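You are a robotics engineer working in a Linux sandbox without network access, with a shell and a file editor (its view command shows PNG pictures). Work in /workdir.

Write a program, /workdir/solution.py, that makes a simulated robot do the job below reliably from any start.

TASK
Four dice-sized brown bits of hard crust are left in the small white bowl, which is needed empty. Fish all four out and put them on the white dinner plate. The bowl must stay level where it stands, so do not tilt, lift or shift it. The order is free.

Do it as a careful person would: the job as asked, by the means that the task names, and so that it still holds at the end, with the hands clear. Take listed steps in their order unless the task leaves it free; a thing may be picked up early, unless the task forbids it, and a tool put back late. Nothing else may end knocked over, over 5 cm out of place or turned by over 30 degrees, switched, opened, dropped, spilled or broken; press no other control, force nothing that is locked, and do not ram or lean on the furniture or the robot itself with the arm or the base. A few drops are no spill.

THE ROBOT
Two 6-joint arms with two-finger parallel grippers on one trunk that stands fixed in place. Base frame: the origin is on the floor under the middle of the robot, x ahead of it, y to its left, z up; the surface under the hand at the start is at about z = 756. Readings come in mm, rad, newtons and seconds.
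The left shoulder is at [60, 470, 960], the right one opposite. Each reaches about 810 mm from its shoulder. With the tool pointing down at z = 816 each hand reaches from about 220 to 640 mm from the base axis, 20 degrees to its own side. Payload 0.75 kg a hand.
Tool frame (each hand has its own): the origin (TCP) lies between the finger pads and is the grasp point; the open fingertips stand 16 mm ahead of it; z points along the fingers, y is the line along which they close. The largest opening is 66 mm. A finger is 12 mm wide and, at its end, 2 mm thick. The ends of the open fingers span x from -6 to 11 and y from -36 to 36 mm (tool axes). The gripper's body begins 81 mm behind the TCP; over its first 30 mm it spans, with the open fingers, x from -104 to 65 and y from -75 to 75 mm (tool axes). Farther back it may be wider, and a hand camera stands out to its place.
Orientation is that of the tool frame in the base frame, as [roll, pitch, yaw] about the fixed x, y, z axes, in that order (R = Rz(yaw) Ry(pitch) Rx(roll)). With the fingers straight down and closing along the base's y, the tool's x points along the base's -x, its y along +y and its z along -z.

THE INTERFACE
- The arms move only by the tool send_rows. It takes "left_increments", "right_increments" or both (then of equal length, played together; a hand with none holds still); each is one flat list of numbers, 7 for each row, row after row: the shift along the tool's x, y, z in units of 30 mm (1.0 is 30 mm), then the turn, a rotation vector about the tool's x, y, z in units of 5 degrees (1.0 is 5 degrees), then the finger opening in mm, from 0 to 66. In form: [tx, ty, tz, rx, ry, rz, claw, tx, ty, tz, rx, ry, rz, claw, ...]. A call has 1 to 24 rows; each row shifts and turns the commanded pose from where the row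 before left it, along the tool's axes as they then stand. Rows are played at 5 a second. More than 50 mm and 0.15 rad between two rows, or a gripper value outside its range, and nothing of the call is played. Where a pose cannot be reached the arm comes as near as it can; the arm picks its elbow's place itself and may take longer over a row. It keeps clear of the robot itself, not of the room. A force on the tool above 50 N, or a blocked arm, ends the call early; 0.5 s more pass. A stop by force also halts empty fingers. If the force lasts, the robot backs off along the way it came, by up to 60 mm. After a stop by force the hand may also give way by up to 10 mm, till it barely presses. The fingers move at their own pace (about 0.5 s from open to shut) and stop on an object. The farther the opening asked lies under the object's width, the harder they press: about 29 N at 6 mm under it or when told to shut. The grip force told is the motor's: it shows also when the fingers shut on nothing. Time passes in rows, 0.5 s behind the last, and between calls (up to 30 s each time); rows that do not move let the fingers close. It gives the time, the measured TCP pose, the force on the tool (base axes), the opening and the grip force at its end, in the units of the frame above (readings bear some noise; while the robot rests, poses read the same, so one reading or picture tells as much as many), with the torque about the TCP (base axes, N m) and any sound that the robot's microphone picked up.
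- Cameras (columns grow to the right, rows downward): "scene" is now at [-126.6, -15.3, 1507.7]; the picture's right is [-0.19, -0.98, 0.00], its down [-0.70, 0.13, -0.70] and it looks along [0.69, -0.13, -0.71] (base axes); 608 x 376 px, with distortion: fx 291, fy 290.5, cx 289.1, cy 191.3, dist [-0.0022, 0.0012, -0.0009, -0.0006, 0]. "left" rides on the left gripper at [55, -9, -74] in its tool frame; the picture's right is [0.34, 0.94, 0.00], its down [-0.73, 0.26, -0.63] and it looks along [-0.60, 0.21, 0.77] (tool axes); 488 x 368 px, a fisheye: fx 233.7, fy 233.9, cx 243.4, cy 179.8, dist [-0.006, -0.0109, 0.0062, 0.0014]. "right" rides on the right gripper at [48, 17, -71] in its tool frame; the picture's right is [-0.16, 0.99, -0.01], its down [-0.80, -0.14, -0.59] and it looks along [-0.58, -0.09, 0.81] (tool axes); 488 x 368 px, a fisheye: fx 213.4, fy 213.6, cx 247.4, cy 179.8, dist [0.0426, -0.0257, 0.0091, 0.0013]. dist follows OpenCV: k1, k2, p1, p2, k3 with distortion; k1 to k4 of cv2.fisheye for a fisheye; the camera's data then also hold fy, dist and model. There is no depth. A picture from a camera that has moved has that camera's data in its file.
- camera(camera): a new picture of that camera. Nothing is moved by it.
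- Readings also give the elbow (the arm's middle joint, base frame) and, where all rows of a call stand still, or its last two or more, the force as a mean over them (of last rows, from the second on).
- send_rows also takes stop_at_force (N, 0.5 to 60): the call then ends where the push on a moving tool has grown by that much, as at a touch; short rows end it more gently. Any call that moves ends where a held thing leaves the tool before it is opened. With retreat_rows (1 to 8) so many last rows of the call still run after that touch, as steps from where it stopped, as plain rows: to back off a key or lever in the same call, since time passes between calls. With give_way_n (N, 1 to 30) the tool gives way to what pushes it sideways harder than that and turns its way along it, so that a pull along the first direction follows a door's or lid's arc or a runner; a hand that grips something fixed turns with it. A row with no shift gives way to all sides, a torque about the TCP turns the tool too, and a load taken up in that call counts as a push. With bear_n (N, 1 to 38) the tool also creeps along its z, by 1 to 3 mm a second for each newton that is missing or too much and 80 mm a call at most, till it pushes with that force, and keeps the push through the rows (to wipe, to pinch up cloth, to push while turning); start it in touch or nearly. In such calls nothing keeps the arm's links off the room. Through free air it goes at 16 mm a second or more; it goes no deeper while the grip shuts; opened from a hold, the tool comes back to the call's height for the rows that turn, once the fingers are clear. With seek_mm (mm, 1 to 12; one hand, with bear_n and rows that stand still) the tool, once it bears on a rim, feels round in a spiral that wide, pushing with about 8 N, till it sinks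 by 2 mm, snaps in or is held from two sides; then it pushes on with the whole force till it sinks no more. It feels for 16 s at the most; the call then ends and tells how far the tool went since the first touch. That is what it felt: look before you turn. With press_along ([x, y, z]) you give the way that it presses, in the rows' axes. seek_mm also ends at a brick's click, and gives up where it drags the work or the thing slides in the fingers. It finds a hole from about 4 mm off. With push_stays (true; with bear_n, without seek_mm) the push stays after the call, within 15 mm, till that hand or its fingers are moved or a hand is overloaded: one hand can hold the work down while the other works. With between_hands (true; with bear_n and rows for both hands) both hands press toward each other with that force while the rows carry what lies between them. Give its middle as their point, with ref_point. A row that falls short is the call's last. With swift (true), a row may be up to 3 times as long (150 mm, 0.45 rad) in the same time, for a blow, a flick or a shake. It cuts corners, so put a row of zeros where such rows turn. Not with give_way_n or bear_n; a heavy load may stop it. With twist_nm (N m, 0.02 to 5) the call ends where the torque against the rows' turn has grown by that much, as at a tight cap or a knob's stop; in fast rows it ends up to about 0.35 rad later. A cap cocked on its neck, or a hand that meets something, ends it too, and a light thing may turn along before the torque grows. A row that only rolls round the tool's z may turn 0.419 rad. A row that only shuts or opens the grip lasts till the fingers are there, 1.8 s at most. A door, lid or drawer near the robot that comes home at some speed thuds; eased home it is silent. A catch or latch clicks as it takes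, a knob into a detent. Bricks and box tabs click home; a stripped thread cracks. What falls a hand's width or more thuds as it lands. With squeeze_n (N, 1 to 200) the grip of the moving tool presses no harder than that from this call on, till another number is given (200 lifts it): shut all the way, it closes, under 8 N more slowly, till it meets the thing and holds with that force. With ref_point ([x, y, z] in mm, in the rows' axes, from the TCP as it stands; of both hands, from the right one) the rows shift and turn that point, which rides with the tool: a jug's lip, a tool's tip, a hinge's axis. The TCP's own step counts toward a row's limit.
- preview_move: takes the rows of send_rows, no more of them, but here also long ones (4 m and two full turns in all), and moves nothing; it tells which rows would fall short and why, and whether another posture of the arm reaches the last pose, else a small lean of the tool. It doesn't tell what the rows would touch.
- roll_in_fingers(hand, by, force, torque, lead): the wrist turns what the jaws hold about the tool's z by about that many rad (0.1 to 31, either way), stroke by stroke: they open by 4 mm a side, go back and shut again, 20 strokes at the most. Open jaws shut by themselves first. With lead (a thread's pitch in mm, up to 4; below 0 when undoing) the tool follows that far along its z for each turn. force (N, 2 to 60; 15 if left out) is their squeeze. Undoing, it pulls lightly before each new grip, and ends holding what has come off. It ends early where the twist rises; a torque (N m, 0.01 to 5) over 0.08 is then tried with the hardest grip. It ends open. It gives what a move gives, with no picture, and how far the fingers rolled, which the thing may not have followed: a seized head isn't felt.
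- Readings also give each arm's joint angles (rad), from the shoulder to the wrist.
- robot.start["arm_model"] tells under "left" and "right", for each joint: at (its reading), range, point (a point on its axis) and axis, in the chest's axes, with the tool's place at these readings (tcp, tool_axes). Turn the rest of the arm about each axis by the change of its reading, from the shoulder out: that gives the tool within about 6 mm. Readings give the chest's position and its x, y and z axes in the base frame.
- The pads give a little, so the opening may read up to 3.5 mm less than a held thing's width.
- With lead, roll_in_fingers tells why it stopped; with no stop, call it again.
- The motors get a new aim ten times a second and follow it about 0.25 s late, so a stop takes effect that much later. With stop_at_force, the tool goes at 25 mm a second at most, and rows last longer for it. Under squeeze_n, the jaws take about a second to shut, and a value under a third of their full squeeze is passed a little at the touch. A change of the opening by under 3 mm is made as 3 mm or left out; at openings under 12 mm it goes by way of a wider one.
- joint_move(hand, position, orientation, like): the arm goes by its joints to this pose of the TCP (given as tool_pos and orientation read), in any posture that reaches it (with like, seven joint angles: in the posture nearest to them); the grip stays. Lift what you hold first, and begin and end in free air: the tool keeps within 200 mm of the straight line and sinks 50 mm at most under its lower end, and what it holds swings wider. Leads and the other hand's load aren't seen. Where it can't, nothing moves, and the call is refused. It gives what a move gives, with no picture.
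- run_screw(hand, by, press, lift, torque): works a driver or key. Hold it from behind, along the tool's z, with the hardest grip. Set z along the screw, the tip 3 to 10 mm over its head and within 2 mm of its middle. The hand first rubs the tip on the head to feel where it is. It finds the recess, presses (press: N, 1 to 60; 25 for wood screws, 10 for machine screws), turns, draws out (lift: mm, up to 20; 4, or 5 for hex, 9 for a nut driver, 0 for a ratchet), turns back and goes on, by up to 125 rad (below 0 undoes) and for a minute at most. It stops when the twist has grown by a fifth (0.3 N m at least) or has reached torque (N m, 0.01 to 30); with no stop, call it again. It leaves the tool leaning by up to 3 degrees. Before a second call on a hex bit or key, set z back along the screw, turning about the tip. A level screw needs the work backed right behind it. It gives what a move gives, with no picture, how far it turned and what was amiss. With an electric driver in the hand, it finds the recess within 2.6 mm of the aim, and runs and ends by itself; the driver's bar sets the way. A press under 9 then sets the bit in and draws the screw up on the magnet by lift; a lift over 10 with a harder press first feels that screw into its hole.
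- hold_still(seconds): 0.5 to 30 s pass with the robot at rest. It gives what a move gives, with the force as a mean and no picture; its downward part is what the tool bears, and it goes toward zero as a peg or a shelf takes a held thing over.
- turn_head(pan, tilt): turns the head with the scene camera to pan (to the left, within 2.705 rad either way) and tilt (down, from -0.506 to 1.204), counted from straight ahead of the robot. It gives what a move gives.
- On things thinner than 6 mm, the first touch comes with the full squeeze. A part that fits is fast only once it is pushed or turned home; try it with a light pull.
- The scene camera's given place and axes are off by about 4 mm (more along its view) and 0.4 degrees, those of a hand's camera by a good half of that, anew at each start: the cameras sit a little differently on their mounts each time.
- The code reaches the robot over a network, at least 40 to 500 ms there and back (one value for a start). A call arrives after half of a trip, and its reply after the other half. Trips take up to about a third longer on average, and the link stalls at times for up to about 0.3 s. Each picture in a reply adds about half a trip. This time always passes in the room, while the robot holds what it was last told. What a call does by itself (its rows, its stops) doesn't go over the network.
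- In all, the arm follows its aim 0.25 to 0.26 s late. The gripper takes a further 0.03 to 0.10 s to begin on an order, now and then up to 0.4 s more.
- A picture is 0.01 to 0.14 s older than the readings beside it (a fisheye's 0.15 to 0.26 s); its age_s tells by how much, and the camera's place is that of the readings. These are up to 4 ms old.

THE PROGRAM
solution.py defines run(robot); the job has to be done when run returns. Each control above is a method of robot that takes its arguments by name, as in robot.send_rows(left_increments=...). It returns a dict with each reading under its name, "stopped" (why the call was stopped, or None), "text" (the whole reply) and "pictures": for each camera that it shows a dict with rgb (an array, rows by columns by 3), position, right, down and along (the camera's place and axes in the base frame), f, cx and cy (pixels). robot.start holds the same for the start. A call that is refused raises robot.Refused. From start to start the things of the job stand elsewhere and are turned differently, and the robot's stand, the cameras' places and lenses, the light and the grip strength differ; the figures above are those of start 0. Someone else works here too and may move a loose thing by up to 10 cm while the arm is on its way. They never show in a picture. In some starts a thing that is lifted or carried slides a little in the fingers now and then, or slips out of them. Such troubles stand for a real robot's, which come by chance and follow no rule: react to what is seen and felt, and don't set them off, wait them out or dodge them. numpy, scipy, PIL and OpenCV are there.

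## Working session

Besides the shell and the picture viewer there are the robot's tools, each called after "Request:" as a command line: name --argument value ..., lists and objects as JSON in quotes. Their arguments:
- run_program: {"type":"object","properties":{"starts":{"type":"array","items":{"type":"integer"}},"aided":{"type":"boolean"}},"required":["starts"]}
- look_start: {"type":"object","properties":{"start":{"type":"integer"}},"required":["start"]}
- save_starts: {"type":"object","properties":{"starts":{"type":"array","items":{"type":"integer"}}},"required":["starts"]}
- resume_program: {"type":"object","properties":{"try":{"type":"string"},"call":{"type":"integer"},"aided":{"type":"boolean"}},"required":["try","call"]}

Start 0 reads:
clock: 0.0
left_tool_pos: [308.9, 174.6, 1081.7]
left_orientation: [3.133, -0.007, 3.142]
left_force: [-0.4, 0.4, 0.7]
left_ft_torque: [0.02, 0.03, 0.01]
left_opening: 65.9
left_grip_force: 0.0
left_joint angles: [0.871, 0.103, 0.0, 1.37, 0.0, 1.681, 0.869]
left_elbow: [118.1, 401.1, 1252.1]
right_tool_pos: [337.0, -107.8, 1000.4]
right_orientation: [-3.129, -0.009, -3.142]
right_force: [0.6, 0.1, 0.1]
right_ft_torque: [0.02, 0.01, -0.05]
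right_opening: 65.9
right_grip_force: 0.0
right_joint angles: [0.918, 0.354, 0.0, 1.286, 0.0, 1.517, 0.916]
right_elbow: [157.2, -342.9, 1220.9]
chest position: [-0.0, 0.0, 959.9]
chest axes: [[1.0, 0.0001, 0.0], [-0.0001, 1.0, 0.0], [0.0, 0.0, 1.0]]
head pan, tilt: [-0.187, 0.792]
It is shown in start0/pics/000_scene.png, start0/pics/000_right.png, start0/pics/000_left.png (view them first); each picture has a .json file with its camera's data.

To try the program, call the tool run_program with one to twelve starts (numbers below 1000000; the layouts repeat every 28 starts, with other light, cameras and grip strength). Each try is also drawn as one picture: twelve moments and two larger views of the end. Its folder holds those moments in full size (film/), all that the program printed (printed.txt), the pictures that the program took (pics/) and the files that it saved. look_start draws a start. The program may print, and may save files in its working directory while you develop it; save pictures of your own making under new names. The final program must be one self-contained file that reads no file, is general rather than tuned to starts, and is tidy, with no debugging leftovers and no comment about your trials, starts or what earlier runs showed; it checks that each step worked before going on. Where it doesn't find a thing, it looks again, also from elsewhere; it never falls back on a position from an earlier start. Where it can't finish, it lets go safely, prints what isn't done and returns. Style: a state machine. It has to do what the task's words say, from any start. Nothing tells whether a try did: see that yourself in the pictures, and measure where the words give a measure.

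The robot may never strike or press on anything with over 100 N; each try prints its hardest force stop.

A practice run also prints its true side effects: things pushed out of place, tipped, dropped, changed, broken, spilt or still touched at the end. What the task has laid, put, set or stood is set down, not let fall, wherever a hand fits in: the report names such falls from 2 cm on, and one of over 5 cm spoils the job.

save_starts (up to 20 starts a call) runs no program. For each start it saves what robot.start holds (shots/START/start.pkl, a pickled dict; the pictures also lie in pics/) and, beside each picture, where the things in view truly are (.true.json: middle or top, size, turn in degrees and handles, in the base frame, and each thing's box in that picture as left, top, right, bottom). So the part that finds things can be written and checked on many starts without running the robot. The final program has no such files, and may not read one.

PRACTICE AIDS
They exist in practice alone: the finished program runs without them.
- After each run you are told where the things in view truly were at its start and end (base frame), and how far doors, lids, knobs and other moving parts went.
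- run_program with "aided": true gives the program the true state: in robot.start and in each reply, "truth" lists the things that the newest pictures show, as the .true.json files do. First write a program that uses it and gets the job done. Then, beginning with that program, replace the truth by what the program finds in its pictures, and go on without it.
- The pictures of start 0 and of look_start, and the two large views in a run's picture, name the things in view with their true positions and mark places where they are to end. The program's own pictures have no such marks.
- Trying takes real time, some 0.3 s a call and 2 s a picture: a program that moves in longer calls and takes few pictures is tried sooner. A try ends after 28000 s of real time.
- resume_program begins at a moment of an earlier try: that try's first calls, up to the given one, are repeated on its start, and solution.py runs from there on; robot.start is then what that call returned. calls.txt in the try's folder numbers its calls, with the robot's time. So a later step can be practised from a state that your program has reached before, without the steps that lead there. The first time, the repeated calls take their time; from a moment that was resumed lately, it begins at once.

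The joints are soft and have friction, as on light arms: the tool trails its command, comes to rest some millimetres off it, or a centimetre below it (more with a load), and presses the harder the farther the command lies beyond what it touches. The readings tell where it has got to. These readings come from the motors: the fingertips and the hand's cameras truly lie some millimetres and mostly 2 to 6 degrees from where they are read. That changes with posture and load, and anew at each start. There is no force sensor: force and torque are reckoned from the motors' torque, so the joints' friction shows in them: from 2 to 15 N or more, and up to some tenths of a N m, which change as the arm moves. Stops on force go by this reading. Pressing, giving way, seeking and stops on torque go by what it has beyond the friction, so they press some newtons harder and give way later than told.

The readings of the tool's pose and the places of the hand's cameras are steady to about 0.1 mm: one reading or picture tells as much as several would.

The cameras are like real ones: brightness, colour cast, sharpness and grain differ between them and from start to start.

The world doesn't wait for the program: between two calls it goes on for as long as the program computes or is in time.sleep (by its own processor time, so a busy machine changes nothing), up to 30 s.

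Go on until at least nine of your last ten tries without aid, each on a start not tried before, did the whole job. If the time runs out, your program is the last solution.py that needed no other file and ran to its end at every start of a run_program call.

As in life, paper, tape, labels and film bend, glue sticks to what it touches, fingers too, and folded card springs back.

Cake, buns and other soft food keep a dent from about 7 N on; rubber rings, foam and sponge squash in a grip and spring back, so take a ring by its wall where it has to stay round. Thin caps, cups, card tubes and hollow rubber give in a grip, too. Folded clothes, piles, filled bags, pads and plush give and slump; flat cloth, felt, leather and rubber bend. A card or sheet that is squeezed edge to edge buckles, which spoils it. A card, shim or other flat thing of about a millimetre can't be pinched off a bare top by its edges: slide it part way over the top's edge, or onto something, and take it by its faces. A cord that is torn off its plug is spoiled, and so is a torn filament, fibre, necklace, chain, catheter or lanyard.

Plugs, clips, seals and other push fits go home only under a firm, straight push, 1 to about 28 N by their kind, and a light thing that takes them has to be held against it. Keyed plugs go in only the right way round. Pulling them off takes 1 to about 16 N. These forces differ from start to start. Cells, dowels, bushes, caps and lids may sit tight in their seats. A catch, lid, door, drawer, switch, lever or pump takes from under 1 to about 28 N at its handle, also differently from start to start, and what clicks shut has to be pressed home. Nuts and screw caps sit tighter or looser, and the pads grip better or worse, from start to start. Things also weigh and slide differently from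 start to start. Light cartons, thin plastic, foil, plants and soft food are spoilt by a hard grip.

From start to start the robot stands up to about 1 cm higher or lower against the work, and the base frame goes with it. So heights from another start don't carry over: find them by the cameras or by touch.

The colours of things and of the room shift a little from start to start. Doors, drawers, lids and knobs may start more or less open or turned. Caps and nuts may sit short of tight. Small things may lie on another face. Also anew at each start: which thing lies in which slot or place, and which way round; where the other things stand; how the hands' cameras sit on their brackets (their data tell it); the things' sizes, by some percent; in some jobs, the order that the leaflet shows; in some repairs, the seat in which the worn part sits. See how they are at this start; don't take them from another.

```bash
cd /workdir; ls -laR . | head -50; cat start0/pics/*.json; nproc; python3 -c "import cv2, scipy, numpy; print(cv2.__version__, scipy.__version__, numpy.__version__)"
```

```text
.:
total 16
drwxr-xr-x  4 agent agent 4096 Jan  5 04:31 .
drwxr-xr-x 22 root  root  4096 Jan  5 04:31 ..
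drwxr-xr-x  2 agent agent 4096 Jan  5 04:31 pics
drwxr-xr-x  3 agent agent 4096 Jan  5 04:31 start0

./pics:
total 8
drwxr-xr-x 2 agent agent 4096 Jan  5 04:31 .
drwxr-xr-x 4 agent agent 4096 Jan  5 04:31 ..

./start0:
total 12
drwxr-xr-x 3 agent agent 4096 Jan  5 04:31 .
drwxr-xr-x 4 agent agent 4096 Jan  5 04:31 ..
drwxr-xr-x 2 agent agent 4096 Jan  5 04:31 pics

./start0/pics:
total 920
drwxr-xr-x 2 agent agent   4096 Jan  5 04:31 .
drwxr-xr-x 3 agent agent   4096 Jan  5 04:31 ..
-rw-r--r-- 1 agent agent    272 Jan  1  1970 000_left.json
-rw-r--r-- 1 agent agent 254940 Jan  1  1970 000_left.png
-rw-r--r-- 1 agent agent    272 Jan  1  1970 000_right.json
-rw-r--r-- 1 agent agent 274527 Jan  1  1970 000_right.png
-rw-r--r-- 1 agent agent    276 Jan  1  1970 000_scene.json
-rw-r--r-- 1 agent agent 383287 Jan  1  1970 000_scene.png
{"position": [254.4, 164.7, 1154.7], "right": [-0.3402, 0.9403, 0.0074], "down": [0.7301, 0.2591, 0.6324], "along": [0.5927, 0.2205, -0.7747], "f": 233.7, "cx": 243.4, "cy": 179.8, "fy": 233.9, "dist": [-0.006, -0.0109, 0.0062, 0.0014], "model": "fisheye", "age_s": 0.198}{"position": [288.4, -89.9, 1072.9], "right": [0.161, 0.987, -0.0023], "down": [0.8016, -0.1294, 0.5837], "along": [0.5758, -0.0958, -0.8119], "f": 213.4, "cx": 247.4, "cy": 179.8, "fy": 213.6, "dist": [0.0426, -0.0257, 0.0091, 0.0013], "model": "fisheye", "age_s": 0.186}{"position": [-126.6, -15.3, 1507.7], "right": [-0.1864, -0.9825, 0.0], "down": [-0.699, 0.1326, -0.7028], "along": [0.6905, -0.131, -0.7114], "f": 291.0, "cx": 289.1, "cy": 191.3, "fy": 290.5, "dist": [-0.0022, 0.0012, -0.0009, -0.0006, 0], "model": "radial", "age_s": 0.032}2
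4.12.0 1.16.1 2.3.5
```

View /workdir/start0/pics/000_scene.png

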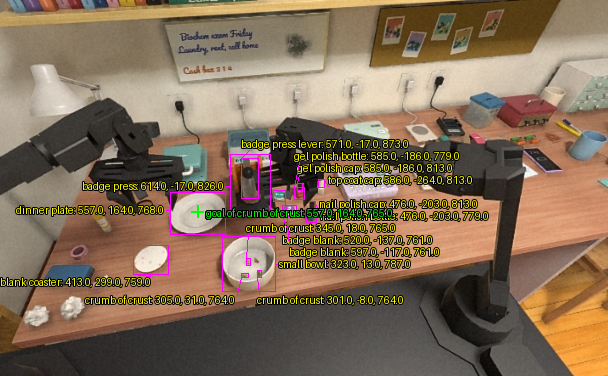

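View /workdir/start0/pics/000_right.png

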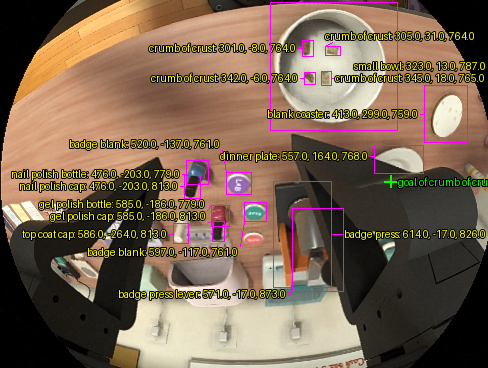

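View /workdir/start0/pics/000_left.png

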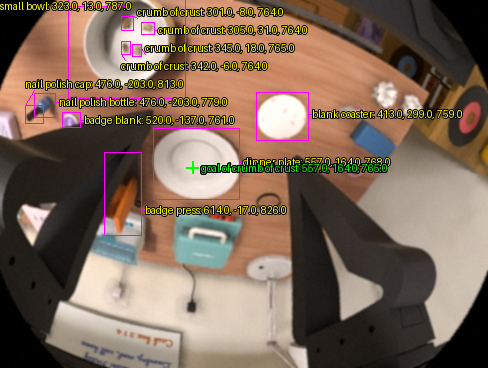

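Request:
save_starts --starts '[0,1,2,3,4,5,6,7,8,9,10,11,12,13,14,15,16,17,18,19]'

```text
shots/0: start.pkl, pics/000_scene.true.json, pics/000_right.true.json, pics/000_left.true.json
shots/1: start.pkl, pics/000_scene.true.json, pics/000_right.true.json, pics/000_left.true.json
shots/2: start.pkl, pics/000_scene.true.json, pics/000_right.true.json, pics/000_left.true.json
shots/3: start.pkl, pics/000_scene.true.json, pics/000_right.true.json, pics/000_left.true.json
shots/4: start.pkl, pics/000_scene.true.json, pics/000_right.true.json, pics/000_left.true.json
shots/5: start.pkl, pics/000_scene.true.json, pics/000_right.true.json, pics/000_left.true.json
shots/6: start.pkl, pics/000_scene.true.json, pics/000_right.true.json, pics/000_left.true.json
shots/7: start.pkl, pics/000_scene.true.json, pics/000_right.true.json, pics/000_left.true.json
shots/8: start.pkl, pics/000_scene.true.json, pics/000_right.true.json, pics/000_left.true.json
shots/9: start.pkl, pics/000_scene.true.json, pics/000_right.true.json, pics/000_left.true.json
shots/10: start.pkl, pics/000_scene.true.json, pics/000_right.true.json, pics/000_left.true.json
shots/11: start.pkl, pics/000_scene.true.json, pics/000_right.true.json, pics/000_left.true.json
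shots/12: start.pkl, pics/000_scene.true.json, pics/000_right.true.json, pics/000_left.true.json
shots/13: start.pkl, 
shots/14: start.pkl, pics/000_scene.true.json, pics/000_right.true.json, pics/000_left.true.json
shots/15: start.pkl, pics/000_scene.true.json, pics/000_right.true.json, pics/000_left.true.json
shots/16: start.pkl, pics/000_scene.true.json, pics/000_right.true.json, pics/000_left.true.json
shots/17: start.pkl, pics/000_scene.true.json, pics/000_right.true.json, pics/000_left.true.json
shots/18: start.pkl, pics/000_scene.true.json, pics/000_right.true.json, pics/000_left.true.json
shots/19: start.pkl, pics/000_scene.true.json, pics/000_right.true.json, pics/000_left.true.json
```

Request:
save_starts --starts '[20,21,22,23,24,25,26,27,28,29,30,31,32,33,34,35,36,37,38,39]'

```text
shots/20: start.pkl, pics/000_scene.true.json, pics/000_right.true.json, pics/000_left.true.json
shots/21: start.pkl, pics/000_scene.true.json, pics/000_right.true.json, pics/000_left.true.json
shots/22: start.pkl, pics/000_scene.true.json, pics/000_right.true.json, pics/000_left.true.json
shots/23: start.pkl, pics/000_scene.true.json, pics/000_right.true.json, pics/000_left.true.json
shots/24: start.pkl, pics/000_scene.true.json, pics/000_right.true.json, pics/000_left.true.json
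shots/25: start.pkl, pics/000_scene.true.json, pics/000_right.true.json, pics/000_left.true.json
shots/26: start.pkl, pics/000_scene.true.json, pics/000_right.true.json, pics/000_left.true.json
shots/27: start.pkl, pics/000_scene.true.json, pics/000_right.true.json, pics/000_left.true.json
shots/28: start.pkl, pics/000_scene.true.json, pics/000_right.true.json, pics/000_left.true.json
shots/29: start.pkl, pics/000_scene.true.json, pics/000_right.true.json, pics/000_left.true.json
shots/30: start.pkl, pics/000_scene.true.json, pics/000_right.true.json, pics/000_left.true.json
shots/31: start.pkl, pics/000_scene.true.json, pics/000_right.true.json, pics/000_left.true.json
shots/32: start.pkl, pics/000_scene.true.json, pics/000_right.true.json, pics/000_left.true.json
shots/33: start.pkl, pics/000_scene.true.json, pics/000_right.true.json, pics/000_left.true.json
shots/34: start.pkl, pics/000_scene.true.json, pics/000_right.true.json, pics/000_left.true.json
shots/35: start.pkl, pics/000_scene.true.json, pics/000_right.true.json, pics/000_left.true.json
shots/36: start.pkl, pics/000_scene.true.json, pics/000_right.true.json, pics/000_left.true.json
shots/37: start.pkl, pics/000_scene.true.json, pics/000_right.true.json, pics/000_left.true.json
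shots/38: start.pkl, pics/000_scene.true.json, pics/000_right.true.json, pics/000_left.true.json
shots/39: start.pkl, pics/000_scene.true.json, pics/000_right.true.json, pics/000_left.true.json
```

```bash
cd /workdir; ls -R shots/0 shots/13; cat shots/0/pics/000_scene.true.json; python3 -c "
import pickle
d=pickle.load(open('shots/0/start.pkl','rb'))
for k,v in d.items():
    if k=='pictures':
        for c,p in v.items(): print(c,{a:(b if a!='rgb' else b.shape) for a,b in p.items()})
    else: print(k,repr(v))
d=pickle.load(open('shots/13/start.pkl','rb'))
print(d.keys()); print(d.get('text'))
"
```

```text
shots/0:
pics
start.pkl

shots/0/pics:
000_left.json
000_left.png
000_left.true.json
000_right.json
000_right.png
000_right.true.json
000_scene.json
000_scene.png
000_scene.true.json

shots/13:
pics
start.pkl

shots/13/pics:
000_left.json
000_left.png
000_right.json
000_right.png
000_scene.json
000_scene.png
{"time_s": 0.0, "things": [{"name": "crumb of crust", "centre": [342.0, -6.0, 764.0], "size": [17.0, 11.0, 8.0], "yaw": -128.0, "tilt": 0, "foot_top_z": [761.0, 768.0]}, {"name": "dinner plate", "centre": [557.0, 164.0, 768.0], "size": [181.0, 178.0, 24.0], "yaw": 92.0, "tilt": 0, "foot_top_z": [756.0, 780.0], "box": [170, 192, 225, 234]}, {"name": "crumb of crust", "centre": [345.0, 18.0, 765.0], "size": [19.0, 11.0, 8.0], "yaw": 178.0, "tilt": 0, "foot_top_z": [761.0, 769.0], "box": [246, 258, 250, 265]}, {"name": "crumb of crust", "centre": [301.0, -8.0, 764.0], "size": [21.0, 12.0, 8.0], "yaw": -178.0, "tilt": 0, "foot_top_z": [761.0, 768.0], "box": [257, 270, 261, 277]}, {"name": "crumb of crust", "centre": [305.0, 31.0, 764.0], "size": [17.0, 12.0, 8.0], "yaw": -99.0, "tilt": 0, "foot_top_z": [761.0, 768.0], "box": [241, 273, 248, 277]}, {"name": "small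 bowl", "centre": [323.0, 13.0, 787.0], "size": [144.0, 137.0, 62.0], "yaw": 81.0, "tilt": 0, "foot_top_z": [756.0, 818.0], "box": [222, 236, 275, 291]}, {"name": "nail polish cap", "centre": [476.0, -203.0, 813.0], "size": [18.0, 18.0, 36.0], "yaw": -133.0, "tilt": 0, "foot_top_z": [795.0, 831.0], "box": [309, 201, 315, 213]}, {"name": "badge press lever", "centre": [571.0, -17.0, 873.0], "handles": [[509.0, -17.0, 978.0]], "moves": "turns", "axis": [0.0, -1.0, 0.0], "pivot": [654.0, -17.0, 886.0], "now": -0.0, "shut_open": [0.0, 21.0], "box": [241, 158, 258, 198]}, {"name": "nail polish bottle", "centre": [476.0, -203.0, 779.0], "size": [29.0, 29.0, 46.0], "yaw": -133.0, "tilt": 0, "foot_top_z": [756.0, 802.0], "box": [306, 209, 316, 222]}, {"name": "badge blank", "centre": [520.0, -137.0, 761.0], "size": [44.0, 44.0, 9.0], "yaw": -16.0, "tilt": 0, "foot_top_z": [756.0, 765.0], "box": [282, 205, 296, 216]}, {"name": "gel polish cap", "centre": [585.0, -186.0, 813.0], "size": [18.0, 18.0, 36.0], "yaw": -80.0, "tilt": 0, "foot_top_z": [795.0, 831.0], "box": [297, 183, 302, 190]}, {"name": "gel polish bottle", "centre": [585.0, -186.0, 779.0], "size": [29.0, 29.0, 46.0], "yaw": -80.0, "tilt": 0, "foot_top_z": [756.0, 802.0], "box": [294, 187, 304, 199]}, {"name": "top coat cap", "centre": [586.0, -264.0, 813.0], "size": [18.0, 18.0, 36.0], "yaw": -53.0, "tilt": 0, "foot_top_z": [795.0, 831.0], "box": [318, 179, 324, 187]}, {"name": "badge blank", "centre": [597.0, -117.0, 761.0], "size": [44.0, 44.0, 9.0], "yaw": -106.0, "tilt": 0, "foot_top_z": [756.0, 765.0], "box": [273, 190, 285, 201]}, {"name": "blank coaster", "centre": [413.0, 299.0, 759.0], "size": [96.0, 96.0, 6.0], "yaw": 113.0, "tilt": 0, "foot_top_z": [756.0, 762.0], "box": [133, 245, 168, 274]}, {"name": "badge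 press", "centre": [614.0, -17.0, 826.0], "size": [108.0, 168.0, 140.0], "yaw": -90.0, "tilt": 0, "foot_top_z": [756.0, 896.0], "box": [230, 154, 270, 215]}]}stopped None
text 'clock: 0.0\nleft_tool_pos: [308.9, 174.6, 1081.7]\nleft_orientation: [3.133, -0.007, 3.142]\nleft_force: [-0.4, 0.4, 0.7]\nleft_ft_torque: [0.02, 0.03, 0.01]\nleft_opening: 65.9\nleft_grip_force: 0.0\nleft_joint angles: [0.871, 0.103, 0.0, 1.37, 0.0, 1.681, 0.869]\nleft_elbow: [118.1, 401.1, 1252.1]\nright_tool_pos: [337.0, -107.8, 1000.4]\nright_orientation: [-3.129, -0.009, -3.142]\nright_force: [0.6, 0.1, 0.1]\nright_ft_torque: [0.02, 0.01, -0.05]\nright_opening: 65.9\nright_grip_force: 0.0\nright_joint angles: [0.918, 0.354, 0.0, 1.286, 0.0, 1.517, 0.916]\nright_elbow: [157.2, -342.9, 1220.9]\nchest position: [-0.0, 0.0, 959.9]\nchest axes: [[1.0, 0.0001, 0.0], [-0.0001, 1.0, 0.0], [0.0, 0.0, 1.0]]\nhead pan, tilt: [-0.187, 0.792]'
clock 0.0
left_tool_pos [308.9, 174.6, 1081.7]
left_orientation [3.133, -0.007, 3.142]
left_force [-0.4, 0.4, 0.7]
left_ft_torque [0.02, 0.03, 0.01]
left_opening 65.9
left_grip_force 0.0
left_joint angles [0.871, 0.103, 0.0, 1.37, 0.0, 1.681, 0.869]
left_elbow [118.1, 401.1, 1252.1]
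right_tool_pos [337.0, -107.8, 1000.4]
right_orientation [-3.129, -0.009, -3.142]
right_force [0.6, 0.1, 0.1]
right_ft_torque [0.02, 0.01, -0.05]
right_opening 65.9
right_grip_force 0.0
right_joint angles [0.918, 0.354, 0.0, 1.286, 0.0, 1.517, 0.916]
right_elbow [157.2, -342.9, 1220.9]
chest position [-0.0, 0.0, 959.9]
chest axes [[1.0, 0.0001, 0.0], [-0.0001, 1.0, 0.0], [0.0, 0.0, 1.0]]
head pan, tilt [-0.187, 0.792]
scene {'position': array([-126.6,  -15.3, 1507.7]), 'right': array([-0.1864, -0.9825,  0.    ]), 'down': array([-0.699 ,  0.1326, -0.7028]), 'along': array([ 0.6905, -0.131 , -0.7114]), 'f': 291.0, 'cx': 289.1, 'cy': 191.3, 'fy': 290.5, 'dist': array([-0.0022,  0.0012, -0.0009, -0.0006,  0.    ]), 'model': 'radial', 'age_s': 0.032, 'rgb': (376, 608, 3)}
right {'position': array([ 288.4,  -89.9, 1072.9]), 'right': array([ 0.161 ,  0.987 , -0.0023]), 'down': array([ 0.8016, -0.1294,  0.5837]), 'along': array([ 0.5758, -0.0958, -0.8119]), 'f': 213.4, 'cx': 247.4, 'cy': 179.8, 'fy': 213.6, 'dist': array([ 0.0426, -0.0257,  0.0091,  0.0013]), 'model': 'fisheye', 'age_s': 0.186, 'rgb': (368, 488, 3)}
left {'position': array([ 254.4,  164.7, 1154.7]), 'right': array([-0.3402,  0.9403,  0.0074]), 'down': array([0.7301, 0.2591, 0.6324]), 'along': array([ 0.5927,  0.2205, -0.7747]), 'f': 233.7, 'cx': 243.4, 'cy': 179.8, 'fy': 233.9, 'dist': array([-0.006 , -0.0109,  0.0062,  0.0014]), 'model': 'fisheye', 'age_s': 0.198, 'rgb': (368, 488, 3)}
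arm_model {'left': {'at': [0.87092, 0.10315, 0.0, 1.36973, -0.00035, 1.68023, 0.86987], 'range': [[-3.05433, 3.05433], [-1.81514, 1.22173], [0.0, 0.0], [0.03491, 3.10669], [-3.05433, 3.05433], [-1.8326, 2.19911], [-3.05433, 3.05433]], 'point': [[60.0, 470.0, -48.1], [60.0, 470.0, 0.0], [60.0, 470.0, 0.0], [118.1, 401.0, 292.3], [246.3, 248.8, 311.8], [310.4, 172.7, 321.6], [309.6, 173.6, 216.8]], 'axis': [[0.0, 0.0, -1.0], [0.7649, 0.6441, 0.0], [0.0, 0.0, 0.0], [0.7649, 0.6441, 0.0], [-0.641, 0.7613, -0.0977], [0.7649, 0.6442, 0.0004], [0.0072, -0.0091, 0.9999]], 'slides': [False, False, False, False, False, False, False], 'tcp': [309.0, 174.5, 121.8], 'tool_axes': [[-1.0, 0.0003, 0.0064], [0.0003, 1.0, 0.0091], [-0.0064, 0.0091, -0.9999]]}, 'right': {'at': [0.91717, 0.35343, 0.0, 1.28613, 0.0007, 1.51739, 0.91595], 'range': [[-3.05433, 3.05433], [-1.81514, 1.22173], [0.0, 0.0], [0.03491, 3.10669], [-3.05433, 3.05433], [-1.8326, 2.19911], [-3.05433, 3.05433]], 'point': [[60.0, -470.0, -48.0], [60.0, -470.0, 0.0], [60.0, -470.0, 0.0], [157.1, -343.2, 260.8], [278.4, -184.8, 247.1], [339.1, -105.6, 240.2], [338.0, -106.8, 135.5]], 'axis': [[0.0, 0.0, 1.0], [-0.7939, 0.608, 0.0], [0.0, 0.0, 0.0], [-0.7939, 0.608, 0.0], [0.6066, 0.7921, -0.0687], [-0.7939, 0.608, 0.0006], [-0.0099, -0.0119, -0.9999]], 'slides': [False, False, False, False, False, False, False], 'tcp': [337.2, -108.0, 40.5], 'tool_axes': [[-1.0, -0.0004, 0.0091], [-0.0005, 0.9999, -0.0119], [-0.0091, -0.0119, -0.9999]]}}
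dict_keys(['stopped', 'text', 'clock', 'left_tool_pos', 'left_orientation', 'left_force', 'left_ft_torque', 'left_opening', 'left_grip_force', 'left_joint angles', 'left_elbow', 'right_tool_pos', 'right_orientation', 'right_force', 'right_ft_torque', 'right_opening', 'right_grip_force', 'right_joint angles', 'right_elbow', 'chest position', 'chest axes', 'head pan, tilt', 'pictures', 'arm_model'])
clock: 0.0
left_tool_pos: [319.2, 154.7, 1016.9]
left_orientation: [3.133, -0.005, -3.141]
left_force: [0.6, 0.0, -0.3]
left_ft_torque: [0.01, 0.02, 0.0]
left_opening: 66.1
left_grip_force: 0.0
left_joint angles: [0.883, 0.178, 0.0, 1.487, -0.002, 1.487, 0.883]
left_elbow: [130.9, 384.1, 1245.0]
right_tool_pos: [327.4, -134.4, 1017.1]
right_orientation: [-3.129, -0.009, -3.141]
right_force: [-0.2, 0.4, -0.7]
right_ft_torque: [0.01, -0.02, 0.01]
right_opening: 66.1
right_grip_force: 0.0
right_joint angles: [0.899, 0.253, 0.0, 1.381, 0.0, 1.524, 0.897]
right_elbow: [143.1, -365.8, 1236.1]
chest position: [0.0, 0.0, 960.1]
chest axes: [[1.0, 0.0, 0.0], [0.0, 1.0, 0.0], [0.0, 0.0, 1.0]]
head pan, tilt: [0.197, 0.867]
```

```bash
cd /workdir; cat > tools_common.py <<'E'
import pickle, json, glob, os, numpy as np, cv2
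def load(s):
    return pickle.load(open(f'/workdir/shots/{s}/start.pkl','rb'))
def truth(s):
    out={}
    for f in glob.glob(f'/workdir/shots/{s}/pics/*.true.json'):
        for t in json.load(open(f))['things']:
            out[(t['name'],tuple(t.get('centre',t.get('top',[]))))]=t
    return list(out.values())
E
python3 -c "
from tools_common import *
for s in range(40):
    T=truth(s); d=load(s)
    b=[t for t in T if t['name']=='small bowl']; p=[t for t in T if t['name']=='dinner plate']
    print(s, 'bowl',[(t['centre'],t['size']) for t in b],'plate',[(t['centre'],t['size']) for t in p], d['pictures']['scene']['position'], d['head pan, tilt'])
    print('    ',[(t['size'],t['tilt'],t['foot_top_z'][0]) for t in T if 'crumb' in t['name']])
    print('    ',sorted(set(t['name'] for t in T)-{'small bowl','dinner plate','crumb of crust'}))
"
python3 -c "
from tools_common import *
for k in range(0,28,6):
    ims=[load(s)['pictures']['scene']['rgb'] for s in range(k,k+6)]
    print([i.shape for i in ims])
    ims=[cv2.putText(cv2.resize(i,(760,470)),str(k+j),(5,25),0,1,(255,255,0),2) for j,i in enumerate(ims)]
    cv2.imwrite(f'pics/scene_{k}.png',np.vstack([np.hstack(ims[i:i+2]) for i in (0,2,4)])[...,::-1])
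"
```

```text
0 bowl [([323.0, 13.0, 787.0], [144.0, 137.0, 62.0])] plate [([557.0, 164.0, 768.0], [181.0, 178.0, 24.0])] [-126.6  -15.3 1507.7] [-0.187, 0.792]
     [([17.0, 11.0, 8.0], 0, 761.0), ([19.0, 11.0, 8.0], 0, 761.0), ([21.0, 12.0, 8.0], 0, 761.0), ([17.0, 12.0, 8.0], 0, 761.0)]
     ['badge blank', 'badge press', 'badge press lever', 'blank coaster', 'gel polish bottle', 'gel polish cap', 'nail polish bottle', 'nail polish cap', 'top coat cap']
1 bowl [([404.0, 589.0, 787.0], [134.0, 128.0, 58.0])] plate [([542.0, 774.0, 770.0], [182.0, 179.0, 23.0])] [-150.    61.7 1511.5] [0.826, 0.745]
     [([20.0, 12.0, 8.0], 0, 762.0), ([22.0, 12.0, 8.0], 0, 762.0), ([18.0, 12.0, 8.0], 0, 762.0)]
     ['blank coaster']
2 bowl [([320.0, -124.0, 791.0], [131.0, 125.0, 57.0])] plate [([482.0, -306.0, 775.0], [188.0, 185.0, 25.0])] [-141.8  -36.7 1497.1] [-0.511, 0.927]
     [([18.0, 12.0, 8.0], 0, 766.0), ([20.0, 12.0, 8.0], 0, 766.0), ([21.0, 11.0, 8.0], 0, 766.0), ([18.0, 12.0, 9.0], 0, 766.0)]
     ['badge blank', 'badge press lever', 'gel polish bottle', 'gel polish cap', 'nail polish bottle', 'nail polish cap', 'press-on nail stand', 'top coat bottle', 'top coat cap']
3 bowl [([397.0, -708.0, 792.0], [139.0, 132.0, 60.0])] plate [([502.0, -943.0, 774.0], [186.0, 184.0, 23.0])] [-177.2  -84.9 1526. ] [-1.232, 0.579]
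     [([18.0, 12.0, 7.0], 0, 766.0), ([19.0, 11.0, 9.0], 0, 766.0), ([23.0, 12.0, 8.0], 0, 766.0), ([19.0, 12.0, 9.0], 0, 766.0)]
     []
4 bowl [([370.0, -83.0, 791.0], [148.0, 141.0, 64.0])] plate [([583.0, -266.0, 771.0], [189.0, 186.0, 25.0])] [-123.5    4.4 1510.9] [0.052, 0.752]
     [([18.0, 12.0, 7.0], 0, 763.0), ([19.0, 11.0, 8.0], 0, 763.0), ([24.0, 13.0, 8.0], 0, 763.0), ([18.0, 12.0, 8.0], 0, 763.0)]
     ['badge blank', 'badge press lever', 'blank coaster', 'crumpled paper', 'eraser', 'glue stick cap', 'nail polish cap', 'tape roll', 'whiteboard eraser']
5 bowl [([345.0, 154.0, 799.0], [137.0, 130.0, 59.0])] plate [([560.0, 187.0, 781.0], [188.0, 185.0, 23.0])] [-135.3   -1.7 1493.2] [-0.024, 0.979]
     [([17.0, 11.0, 8.0], 0, 773.0), ([21.0, 12.0, 8.0], 0, 773.0), ([24.0, 13.0, 8.0], 0, 773.0), ([18.0, 12.0, 8.0], 0, 773.0)]
     ['badge blank', 'badge press', 'badge press lever', 'blank coaster', 'crumpled paper', 'eraser', 'gel polish cap', 'nail polish bottle', 'nail polish cap', 'whiteboard eraser']
6 bowl [([402.0, 125.0, 782.0], [139.0, 132.0, 60.0])] plate [([610.0, 175.0, 765.0], [176.0, 173.0, 25.0])] [-140.2   41.8 1502.6] [0.56, 0.855]
     [([18.0, 12.0, 8.0], 0, 756.0), ([19.0, 12.0, 9.0], 0, 756.0), ([21.0, 11.0, 8.0], 0, 756.0), ([19.0, 13.0, 8.0], 0, 756.0)]
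     ['badge blank', 'badge press lever', 'blank coaster', 'crumpled paper', 'eraser', 'glue stick cap', 'nail polish bottle', 'nail polish cap', 'whiteboard eraser']
7 bowl [([315.0, 115.0, 786.0], [133.0, 126.0, 57.0])] plate [([536.0, 123.0, 770.0], [181.0, 178.0, 25.0])] [-127.3   17.2 1506.9] [0.213, 0.801]
     [([17.0, 11.0, 7.0], 0, 761.0), ([19.0, 12.0, 9.0], 0, 761.0), ([23.0, 12.0, 8.0], 0, 761.0), ([18.0, 12.0, 8.0], 0, 761.0)]
     ['badge press lever', 'blank coaster', 'crumpled paper', 'eraser', 'glue stick', 'glue stick cap', 'gold bangle', 'tape roll', 'whiteboard eraser']
8 bowl [([454.0, 127.0, 797.0], [136.0, 130.0, 59.0])] plate [([670.0, 146.0, 780.0], [176.0, 173.0, 24.0])] [-120.1    7.4 1518.4] [0.086, 0.665]
     [([18.0, 12.0, 8.0], 0, 772.0), ([20.0, 12.0, 9.0], 0, 772.0), ([24.0, 13.0, 8.0], 0, 772.0), ([19.0, 13.0, 8.0], 0, 772.0)]
     ['badge blank', 'badge press lever', 'blank coaster', 'crumpled paper', 'eraser', 'nail polish bottle', 'nail polish cap', 'top coat cap', 'whiteboard eraser']
9 bowl [([411.0, 738.0, 788.0], [134.0, 127.0, 58.0])] plate [([482.0, 957.0, 771.0], [185.0, 182.0, 24.0])] [-144.5   48.6 1503.3] [0.661, 0.846]
     [([21.0, 13.0, 7.0], 0, 763.0), ([18.0, 12.0, 8.0], 0, 763.0)]
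     []
10 bowl [([414.0, 58.0, 795.0], [137.0, 130.0, 59.0])] plate [([644.0, 142.0, 778.0], [184.0, 182.0, 25.0])] [-132.8   35.5 1508.3] [0.447, 0.784]
     [([17.0, 11.0, 8.0], 0, 770.0), ([19.0, 11.0, 8.0], 0, 770.0), ([21.0, 11.0, 8.0], 0, 770.0), ([19.0, 13.0, 7.0], 0, 770.0)]
     ['badge blank', 'badge press', 'badge press lever', 'eraser', 'gel polish bottle', 'gel polish cap', 'nail polish bottle', 'nail polish cap', 'top coat cap']
11 bowl [([372.0, 114.0, 786.0], [136.0, 129.0, 59.0])] plate [([614.0, 166.0, 770.0], [177.0, 174.0, 25.0])] [-123.4  -11.3 1512.2] [-0.134, 0.737]
     [([17.0, 11.0, 8.0], 0, 761.0), ([20.0, 12.0, 8.0], 0, 761.0), ([21.0, 12.0, 8.0], 0, 761.0), ([18.0, 12.0, 8.0], 0, 761.0)]
     ['badge blank', 'badge press', 'badge press lever', 'blank coaster', 'crumpled paper', 'eraser', 'gel polish cap', 'nail polish bottle', 'nail polish cap']
12 bowl [([330.0, -221.0, 789.0], [141.0, 134.0, 61.0])] plate [([539.0, -367.0, 770.0], [179.0, 177.0, 24.0])] [-157.   -45.3 1488.6] [-0.735, 1.045]
     [([17.0, 11.0, 8.0], 0, 762.0), ([21.0, 13.0, 9.0], 0, 762.0), ([22.0, 12.0, 8.0], 0, 762.0), ([18.0, 12.0, 8.0], 0, 762.0)]
     ['badge blank', 'badge press', 'badge press lever', 'blank coaster', 'gel polish bottle', 'gel polish cap', 'nail polish bottle', 'nail polish cap', 'top coat cap']
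13 bowl [] plate [] [-130.4   15.2 1501.5] [0.197, 0.867]
     []
     []
14 bowl [([394.0, 195.0, 788.0], [136.0, 129.0, 58.0])] plate [([607.0, 263.0, 770.0], [178.0, 175.0, 24.0])] [-139.9   18.1 1490.8] [0.264, 1.014]
     [([18.0, 12.0, 8.0], 0, 762.0), ([20.0, 12.0, 8.0], 0, 762.0), ([24.0, 13.0, 8.0], 0, 762.0), ([18.0, 12.0, 8.0], 0, 762.0)]
     ['badge blank', 'badge press lever', 'blank coaster', 'crumpled paper', 'eraser', 'glue stick', 'glue stick cap', 'nail polish cap', 'whiteboard eraser']
15 bowl [([370.0, 166.0, 795.0], [130.0, 123.0, 56.0])] plate [([609.0, 216.0, 780.0], [188.0, 185.0, 25.0])] [-130.6   37.1 1513.3] [0.452, 0.724]
     [([18.0, 12.0, 8.0], 0, 771.0), ([20.0, 12.0, 8.0], 0, 771.0), ([24.0, 13.0, 8.0], 0, 771.0), ([19.0, 13.0, 8.0], 0, 771.0)]
     ['badge blank', 'badge press lever', 'blank coaster', 'crumpled paper', 'eraser', 'gel polish cap', 'nail polish bottle', 'nail polish cap', 'whiteboard eraser']
16 bowl [([396.0, 168.0, 780.0], [135.0, 128.0, 58.0])] plate [([618.0, 255.0, 763.0], [180.0, 178.0, 24.0])] [-141.4   35.8 1496.9] [0.501, 0.929]
     [([17.0, 11.0, 8.0], 0, 754.0), ([19.0, 11.0, 8.0], 0, 754.0), ([24.0, 13.0, 8.0], 0, 754.0), ([17.0, 11.0, 8.0], 0, 754.0)]
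     ['badge blank', 'badge press lever', 'blank coaster', 'crumpled paper', 'eraser', 'glue stick', 'glue stick cap', 'tape roll', 'whiteboard eraser']
17 bowl [([340.0, 161.0, 795.0], [137.0, 130.0, 59.0])] plate [([529.0, 247.0, 778.0], [177.0, 175.0, 25.0])] [-140.6   39.  1500. ] [0.532, 0.887]
     [([17.0, 11.0, 8.0], 0, 769.0), ([20.0, 12.0, 8.0], 0, 769.0), ([23.0, 13.0, 8.0], 0, 769.0), ([17.0, 12.0, 8.0], 0, 769.0)]
     ['badge press lever', 'blank coaster', 'crumpled paper', 'eraser', 'glue stick', 'glue stick cap', 'nail polish bottle', 'nail polish cap', 'tape roll', 'whiteboard eraser']
18 bowl [([324.0, 185.0, 796.0], [137.0, 131.0, 59.0])] plate [([570.0, 192.0, 779.0], [183.0, 181.0, 25.0])] [-131.7   34.9 1509.6] [0.435, 0.768]
     [([17.0, 11.0, 8.0], 0, 771.0), ([19.0, 11.0, 8.0], 0, 771.0), ([23.0, 12.0, 8.0], 0, 771.0), ([17.0, 11.0, 8.0], 0, 771.0)]
     ['badge blank', 'badge press lever', 'blank coaster', 'crumpled paper', 'eraser', 'glue stick cap', 'nail polish cap', 'tape roll', 'whiteboard eraser']
19 bowl [([369.0, 100.0, 784.0], [137.0, 131.0, 59.0])] plate [([568.0, 277.0, 766.0], [178.0, 175.0, 25.0])] [-132.5   15.9 1498.9] [0.209, 0.902]
     [([17.0, 11.0, 8.0], 0, 758.0), ([20.0, 12.0, 8.0], 0, 758.0), ([23.0, 13.0, 7.0], 0, 758.0), ([18.0, 12.0, 7.0], 0, 758.0)]
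     ['badge press lever', 'blank coaster', 'crumpled paper', 'eraser', 'glue stick', 'glue stick cap', 'gold bangle', 'nail polish cap', 'tape roll', 'whiteboard eraser']
20 bowl [([372.0, 187.0, 794.0], [131.0, 125.0, 57.0])] plate [([616.0, 233.0, 778.0], [182.0, 180.0, 24.0])] [-128.8   30.6 1511.3] [0.372, 0.747]
     [([17.0, 11.0, 8.0], 0, 770.0), ([21.0, 13.0, 8.0], 0, 770.0), ([24.0, 13.0, 8.0], 0, 770.0), ([19.0, 12.0, 8.0], 0, 770.0)]
     ['badge blank', 'badge press lever', 'blank coaster', 'crumpled paper', 'eraser', 'gel polish cap', 'nail polish bottle', 'nail polish cap', 'whiteboard eraser']
21 bowl [([346.0, 95.0, 785.0], [132.0, 125.0, 57.0])] plate [([595.0, 236.0, 769.0], [178.0, 175.0, 25.0])] [-132.1   16.1 1499.4] [0.211, 0.895]
     [([19.0, 13.0, 8.0], 0, 760.0), ([21.0, 12.0, 9.0], 0, 760.0), ([21.0, 11.0, 8.0], 0, 760.0), ([19.0, 13.0, 8.0], 0, 760.0)]
     ['badge blank', 'badge press lever', 'blank coaster', 'eraser', 'gel polish cap', 'nail polish bottle', 'nail polish cap', 'top coat bottle', 'top coat cap']
22 bowl [([357.0, 41.0, 781.0], [136.0, 130.0, 59.0])] plate [([574.0, 168.0, 764.0], [183.0, 180.0, 24.0])] [-128.8   17.6 1504.9] [0.22, 0.827]
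     [([17.0, 11.0, 8.0], 0, 756.0), ([19.0, 11.0, 8.0], 0, 756.0), ([23.0, 13.0, 8.0], 0, 756.0), ([19.0, 13.0, 8.0], 0, 756.0)]
     ['badge blank', 'badge press', 'badge press lever', 'blank coaster', 'gel polish bottle', 'gel polish cap', 'nail polish bottle', 'nail polish cap', 'top coat cap']
23 bowl [([345.0, 150.0, 785.0], [148.0, 141.0, 64.0])] plate [([585.0, 142.0, 765.0], [185.0, 182.0, 24.0])] [-125.8   18.1 1509.9] [0.218, 0.764]
     [([18.0, 12.0, 8.0], 0, 758.0), ([21.0, 13.0, 8.0], 0, 758.0), ([22.0, 12.0, 9.0], 0, 758.0), ([18.0, 12.0, 8.0], 0, 758.0)]
     ['badge blank', 'badge press lever', 'blank coaster', 'crumpled paper', 'eraser', 'glue stick', 'glue stick cap', 'tape roll', 'whiteboard eraser']
24 bowl [([358.0, 88.0, 796.0], [144.0, 137.0, 62.0])] plate [([618.0, 257.0, 777.0], [176.0, 173.0, 24.0])] [-142.4   39.5 1498.2] [0.55, 0.911]
     [([19.0, 13.0, 8.0], 0, 769.0), ([20.0, 12.0, 8.0], 0, 769.0), ([22.0, 12.0, 8.0], 0, 769.0), ([18.0, 12.0, 8.0], 0, 769.0)]
     ['badge blank', 'badge press lever', 'blank coaster', 'crumpled paper', 'eraser', 'gel polish cap', 'glue stick cap', 'nail polish bottle', 'nail polish cap', 'top coat cap']
25 bowl [([368.0, -158.0, 796.0], [148.0, 141.0, 64.0])] plate [([576.0, -313.0, 776.0], [181.0, 178.0, 23.0])] [-124.4  -17.7 1512.4] [-0.211, 0.735]
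     [([19.0, 12.0, 8.0], 0, 769.0), ([19.0, 11.0, 8.0], 0, 769.0), ([24.0, 13.0, 8.0], 0, 769.0), ([18.0, 12.0, 8.0], 0, 769.0)]
     ['badge blank', 'badge press', 'badge press lever', 'gel polish bottle', 'gel polish cap', 'nail polish bottle', 'nail polish cap', 'top coat cap']
26 bowl [([342.0, 161.0, 801.0], [148.0, 141.0, 64.0])] plate [([616.0, 277.0, 782.0], [182.0, 179.0, 25.0])] [-130.2    4.5 1500. ] [0.058, 0.888]
     [([19.0, 12.0, 8.0], 0, 774.0), ([19.0, 11.0, 8.0], 0, 774.0), ([23.0, 12.0, 8.0], 0, 774.0), ([17.0, 11.0, 8.0], 0, 774.0)]
     ['badge blank', 'badge press lever', 'blank coaster', 'crumpled paper', 'eraser', 'glue stick cap', 'nail polish bottle', 'nail polish cap', 'top coat cap', 'whiteboard eraser']
27 bowl [([310.0, 117.0, 789.0], [146.0, 139.0, 63.0])] plate [([548.0, 183.0, 770.0], [189.0, 186.0, 24.0])] [-138.5   -4.5 1487.5] [-0.065, 1.04]
     [([18.0, 12.0, 8.0], 0, 762.0), ([20.0, 12.0, 7.0], 0, 762.0), ([20.0, 11.0, 8.0], 0, 762.0), ([19.0, 13.0, 9.0], 0, 762.0)]
     ['badge press lever', 'blank coaster', 'eraser', 'glue stick', 'glue stick cap', 'gold bangle', 'nail polish bottle', 'nail polish cap', 'tape roll', 'whiteboard eraser']
28 bowl [([323.0, 13.0, 787.0], [144.0, 137.0, 62.0])] plate [([557.0, 164.0, 768.0], [181.0, 178.0, 24.0])] [-137.8  -13.6 1491.9] [-0.194, 0.998]
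     [([17.0, 11.0, 8.0], 0, 761.0), ([19.0, 11.0, 8.0], 0, 761.0), ([21.0, 12.0, 8.0], 0, 761.0), ([17.0, 12.0, 8.0], 0, 761.0)]
     ['badge blank', 'badge press', 'badge press lever', 'blank coaster', 'gel polish bottle', 'gel polish cap', 'nail polish bottle', 'nail polish cap', 'top coat cap']
29 bowl [([404.0, 589.0, 787.0], [134.0, 128.0, 58.0])] plate [([542.0, 774.0, 770.0], [182.0, 179.0, 23.0])] [-161.1   61.  1499.2] [0.925, 0.899]
     [([20.0, 12.0, 8.0], 0, 762.0), ([22.0, 12.0, 8.0], 0, 762.0), ([18.0, 12.0, 8.0], 0, 762.0)]
     []
30 bowl [([320.0, -124.0, 791.0], [131.0, 125.0, 57.0])] plate [([482.0, -306.0, 775.0], [188.0, 185.0, 25.0])] [-141.8   -2.1 1486.4] [-0.033, 1.077]
     [([18.0, 12.0, 8.0], 0, 766.0), ([20.0, 12.0, 8.0], 0, 766.0), ([21.0, 11.0, 8.0], 0, 766.0), ([18.0, 12.0, 9.0], 0, 766.0)]
     ['badge blank', 'badge press', 'badge press lever', 'blank coaster', 'heat press platen', 'heat press start button', 'jewelry cleaner', 'jewelry cleaner lid', 'jewelry cleaner start button', 'silver ring']
31 bowl [([397.0, -708.0, 792.0], [139.0, 132.0, 60.0])] plate [([502.0, -943.0, 774.0], [186.0, 184.0, 23.0])] [-159.3  -67.6 1509.2] [-0.956, 0.773]
     [([18.0, 12.0, 7.0], 0, 766.0), ([19.0, 11.0, 9.0], 0, 766.0)]
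     []
32 bowl [([370.0, -83.0, 791.0], [148.0, 141.0, 64.0])] plate [([583.0, -266.0, 771.0], [189.0, 186.0, 25.0])] [-129.8    9.3 1501.1] [0.12, 0.873]
     [([18.0, 12.0, 7.0], 0, 763.0), ([19.0, 11.0, 8.0], 0, 763.0), ([24.0, 13.0, 8.0], 0, 763.0), ([18.0, 12.0, 8.0], 0, 763.0)]
     ['badge blank', 'badge press', 'badge press lever', 'eraser', 'gel polish bottle', 'gel polish cap', 'nail polish bottle', 'nail polish cap', 'top coat cap']
33 bowl [([345.0, 154.0, 799.0], [137.0, 130.0, 59.0])] plate [([560.0, 187.0, 781.0], [188.0, 185.0, 23.0])] [-126.9   -5.7 1504.9] [-0.072, 0.826]
     [([17.0, 11.0, 8.0], 0, 773.0), ([21.0, 12.0, 8.0], 0, 773.0), ([24.0, 13.0, 8.0], 0, 773.0), ([18.0, 12.0, 8.0], 0, 773.0)]
     ['badge blank', 'badge press', 'badge press lever', 'blank coaster', 'crumpled paper', 'eraser', 'glue stick cap', 'nail polish bottle', 'nail polish cap', 'whiteboard eraser']
34 bowl [([402.0, 126.0, 782.0], [139.0, 132.0, 60.0])] plate [([610.0, 175.0, 765.0], [176.0, 173.0, 25.0])] [-137.2  -10.  1491.9] [-0.141, 0.998]
     [([18.0, 12.0, 8.0], 0, 756.0), ([19.0, 12.0, 9.0], 0, 756.0), ([21.0, 11.0, 8.0], 0, 756.0), ([19.0, 13.0, 8.0], 0, 756.0)]
     ['badge blank', 'badge press lever', 'blank coaster', 'crumpled paper', 'eraser', 'glue stick cap', 'nail polish bottle', 'nail polish cap', 'tape roll', 'whiteboard eraser']
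35 bowl [([315.0, 115.0, 786.0], [133.0, 126.0, 57.0])] plate [([536.0, 123.0, 770.0], [181.0, 178.0, 25.0])] [-136.1   39.4 1506.3] [0.506, 0.808]
     [([17.0, 11.0, 7.0], 0, 761.0), ([19.0, 12.0, 9.0], 0, 761.0), ([23.0, 12.0, 8.0], 0, 761.0), ([18.0, 12.0, 8.0], 0, 761.0)]
     ['badge blank', 'badge press', 'badge press lever', 'blank coaster', 'crumpled paper', 'eraser', 'glue stick cap', 'nail polish bottle', 'nail polish cap', 'whiteboard eraser']
36 bowl [([454.0, 127.0, 797.0], [136.0, 130.0, 59.0])] plate [([670.0, 146.0, 780.0], [176.0, 173.0, 24.0])] [-127.1   27.1 1512.2] [0.326, 0.737]
     [([18.0, 12.0, 8.0], 0, 772.0), ([20.0, 12.0, 9.0], 0, 772.0), ([24.0, 13.0, 8.0], 0, 772.0), ([19.0, 13.0, 8.0], 0, 772.0)]
     ['badge blank', 'badge press lever', 'blank coaster', 'crumpled paper', 'eraser', 'glue stick', 'glue stick cap', 'tape roll', 'whiteboard eraser']
37 bowl [([411.0, 738.0, 788.0], [134.0, 127.0, 58.0])] plate [([482.0, 957.0, 771.0], [185.0, 182.0, 24.0])] [-178.3   76.8 1507.8] [1.213, 0.789]
     [([21.0, 13.0, 7.0], 0, 763.0)]
     []
38 bowl [([414.0, 58.0, 795.0], [137.0, 130.0, 59.0])] plate [([644.0, 142.0, 778.0], [184.0, 182.0, 25.0])] [-130.5   15.  1501.4] [0.192, 0.871]
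     [([17.0, 11.0, 8.0], 0, 770.0), ([19.0, 11.0, 8.0], 0, 770.0), ([21.0, 11.0, 8.0], 0, 770.0), ([19.0, 13.0, 7.0], 0, 770.0)]
     ['badge blank', 'badge press', 'badge press lever', 'blank coaster', 'crumpled paper', 'eraser', 'gel polish cap', 'nail polish bottle', 'nail polish cap', 'top coat cap']
39 bowl [([372.0, 114.0, 786.0], [136.0, 129.0, 59.0])] plate [([614.0, 166.0, 770.0], [177.0, 174.0, 25.0])] [-143.    48.6 1504.9] [0.649, 0.826]
     [([17.0, 11.0, 8.0], 0, 761.0), ([20.0, 12.0, 8.0], 0, 761.0), ([21.0, 12.0, 8.0], 0, 761.0), ([18.0, 12.0, 8.0], 0, 761.0)]
     ['badge press lever', 'blank coaster', 'crumpled paper', 'eraser', 'glue stick', 'glue stick cap', 'gold bangle', 'tape roll', 'whiteboard eraser']
[(376, 608, 3), (376, 608, 3), (376, 608, 3), (376, 608, 3), (376, 608, 3), (376, 608, 3)]
[(376, 608, 3), (376, 608, 3), (376, 608, 3), (376, 608, 3), (376, 608, 3), (376, 608, 3)]
[(376, 608, 3), (376, 608, 3), (376, 608, 3), (376, 608, 3), (376, 608, 3), (376, 608, 3)]
[(376, 608, 3), (376, 608, 3), (376, 608, 3), (376, 608, 3), (376, 608, 3), (376, 608, 3)]
[(376, 608, 3), (376, 608, 3), (376, 608, 3), (376, 608, 3), (376, 608, 3), (376, 608, 3)]
```

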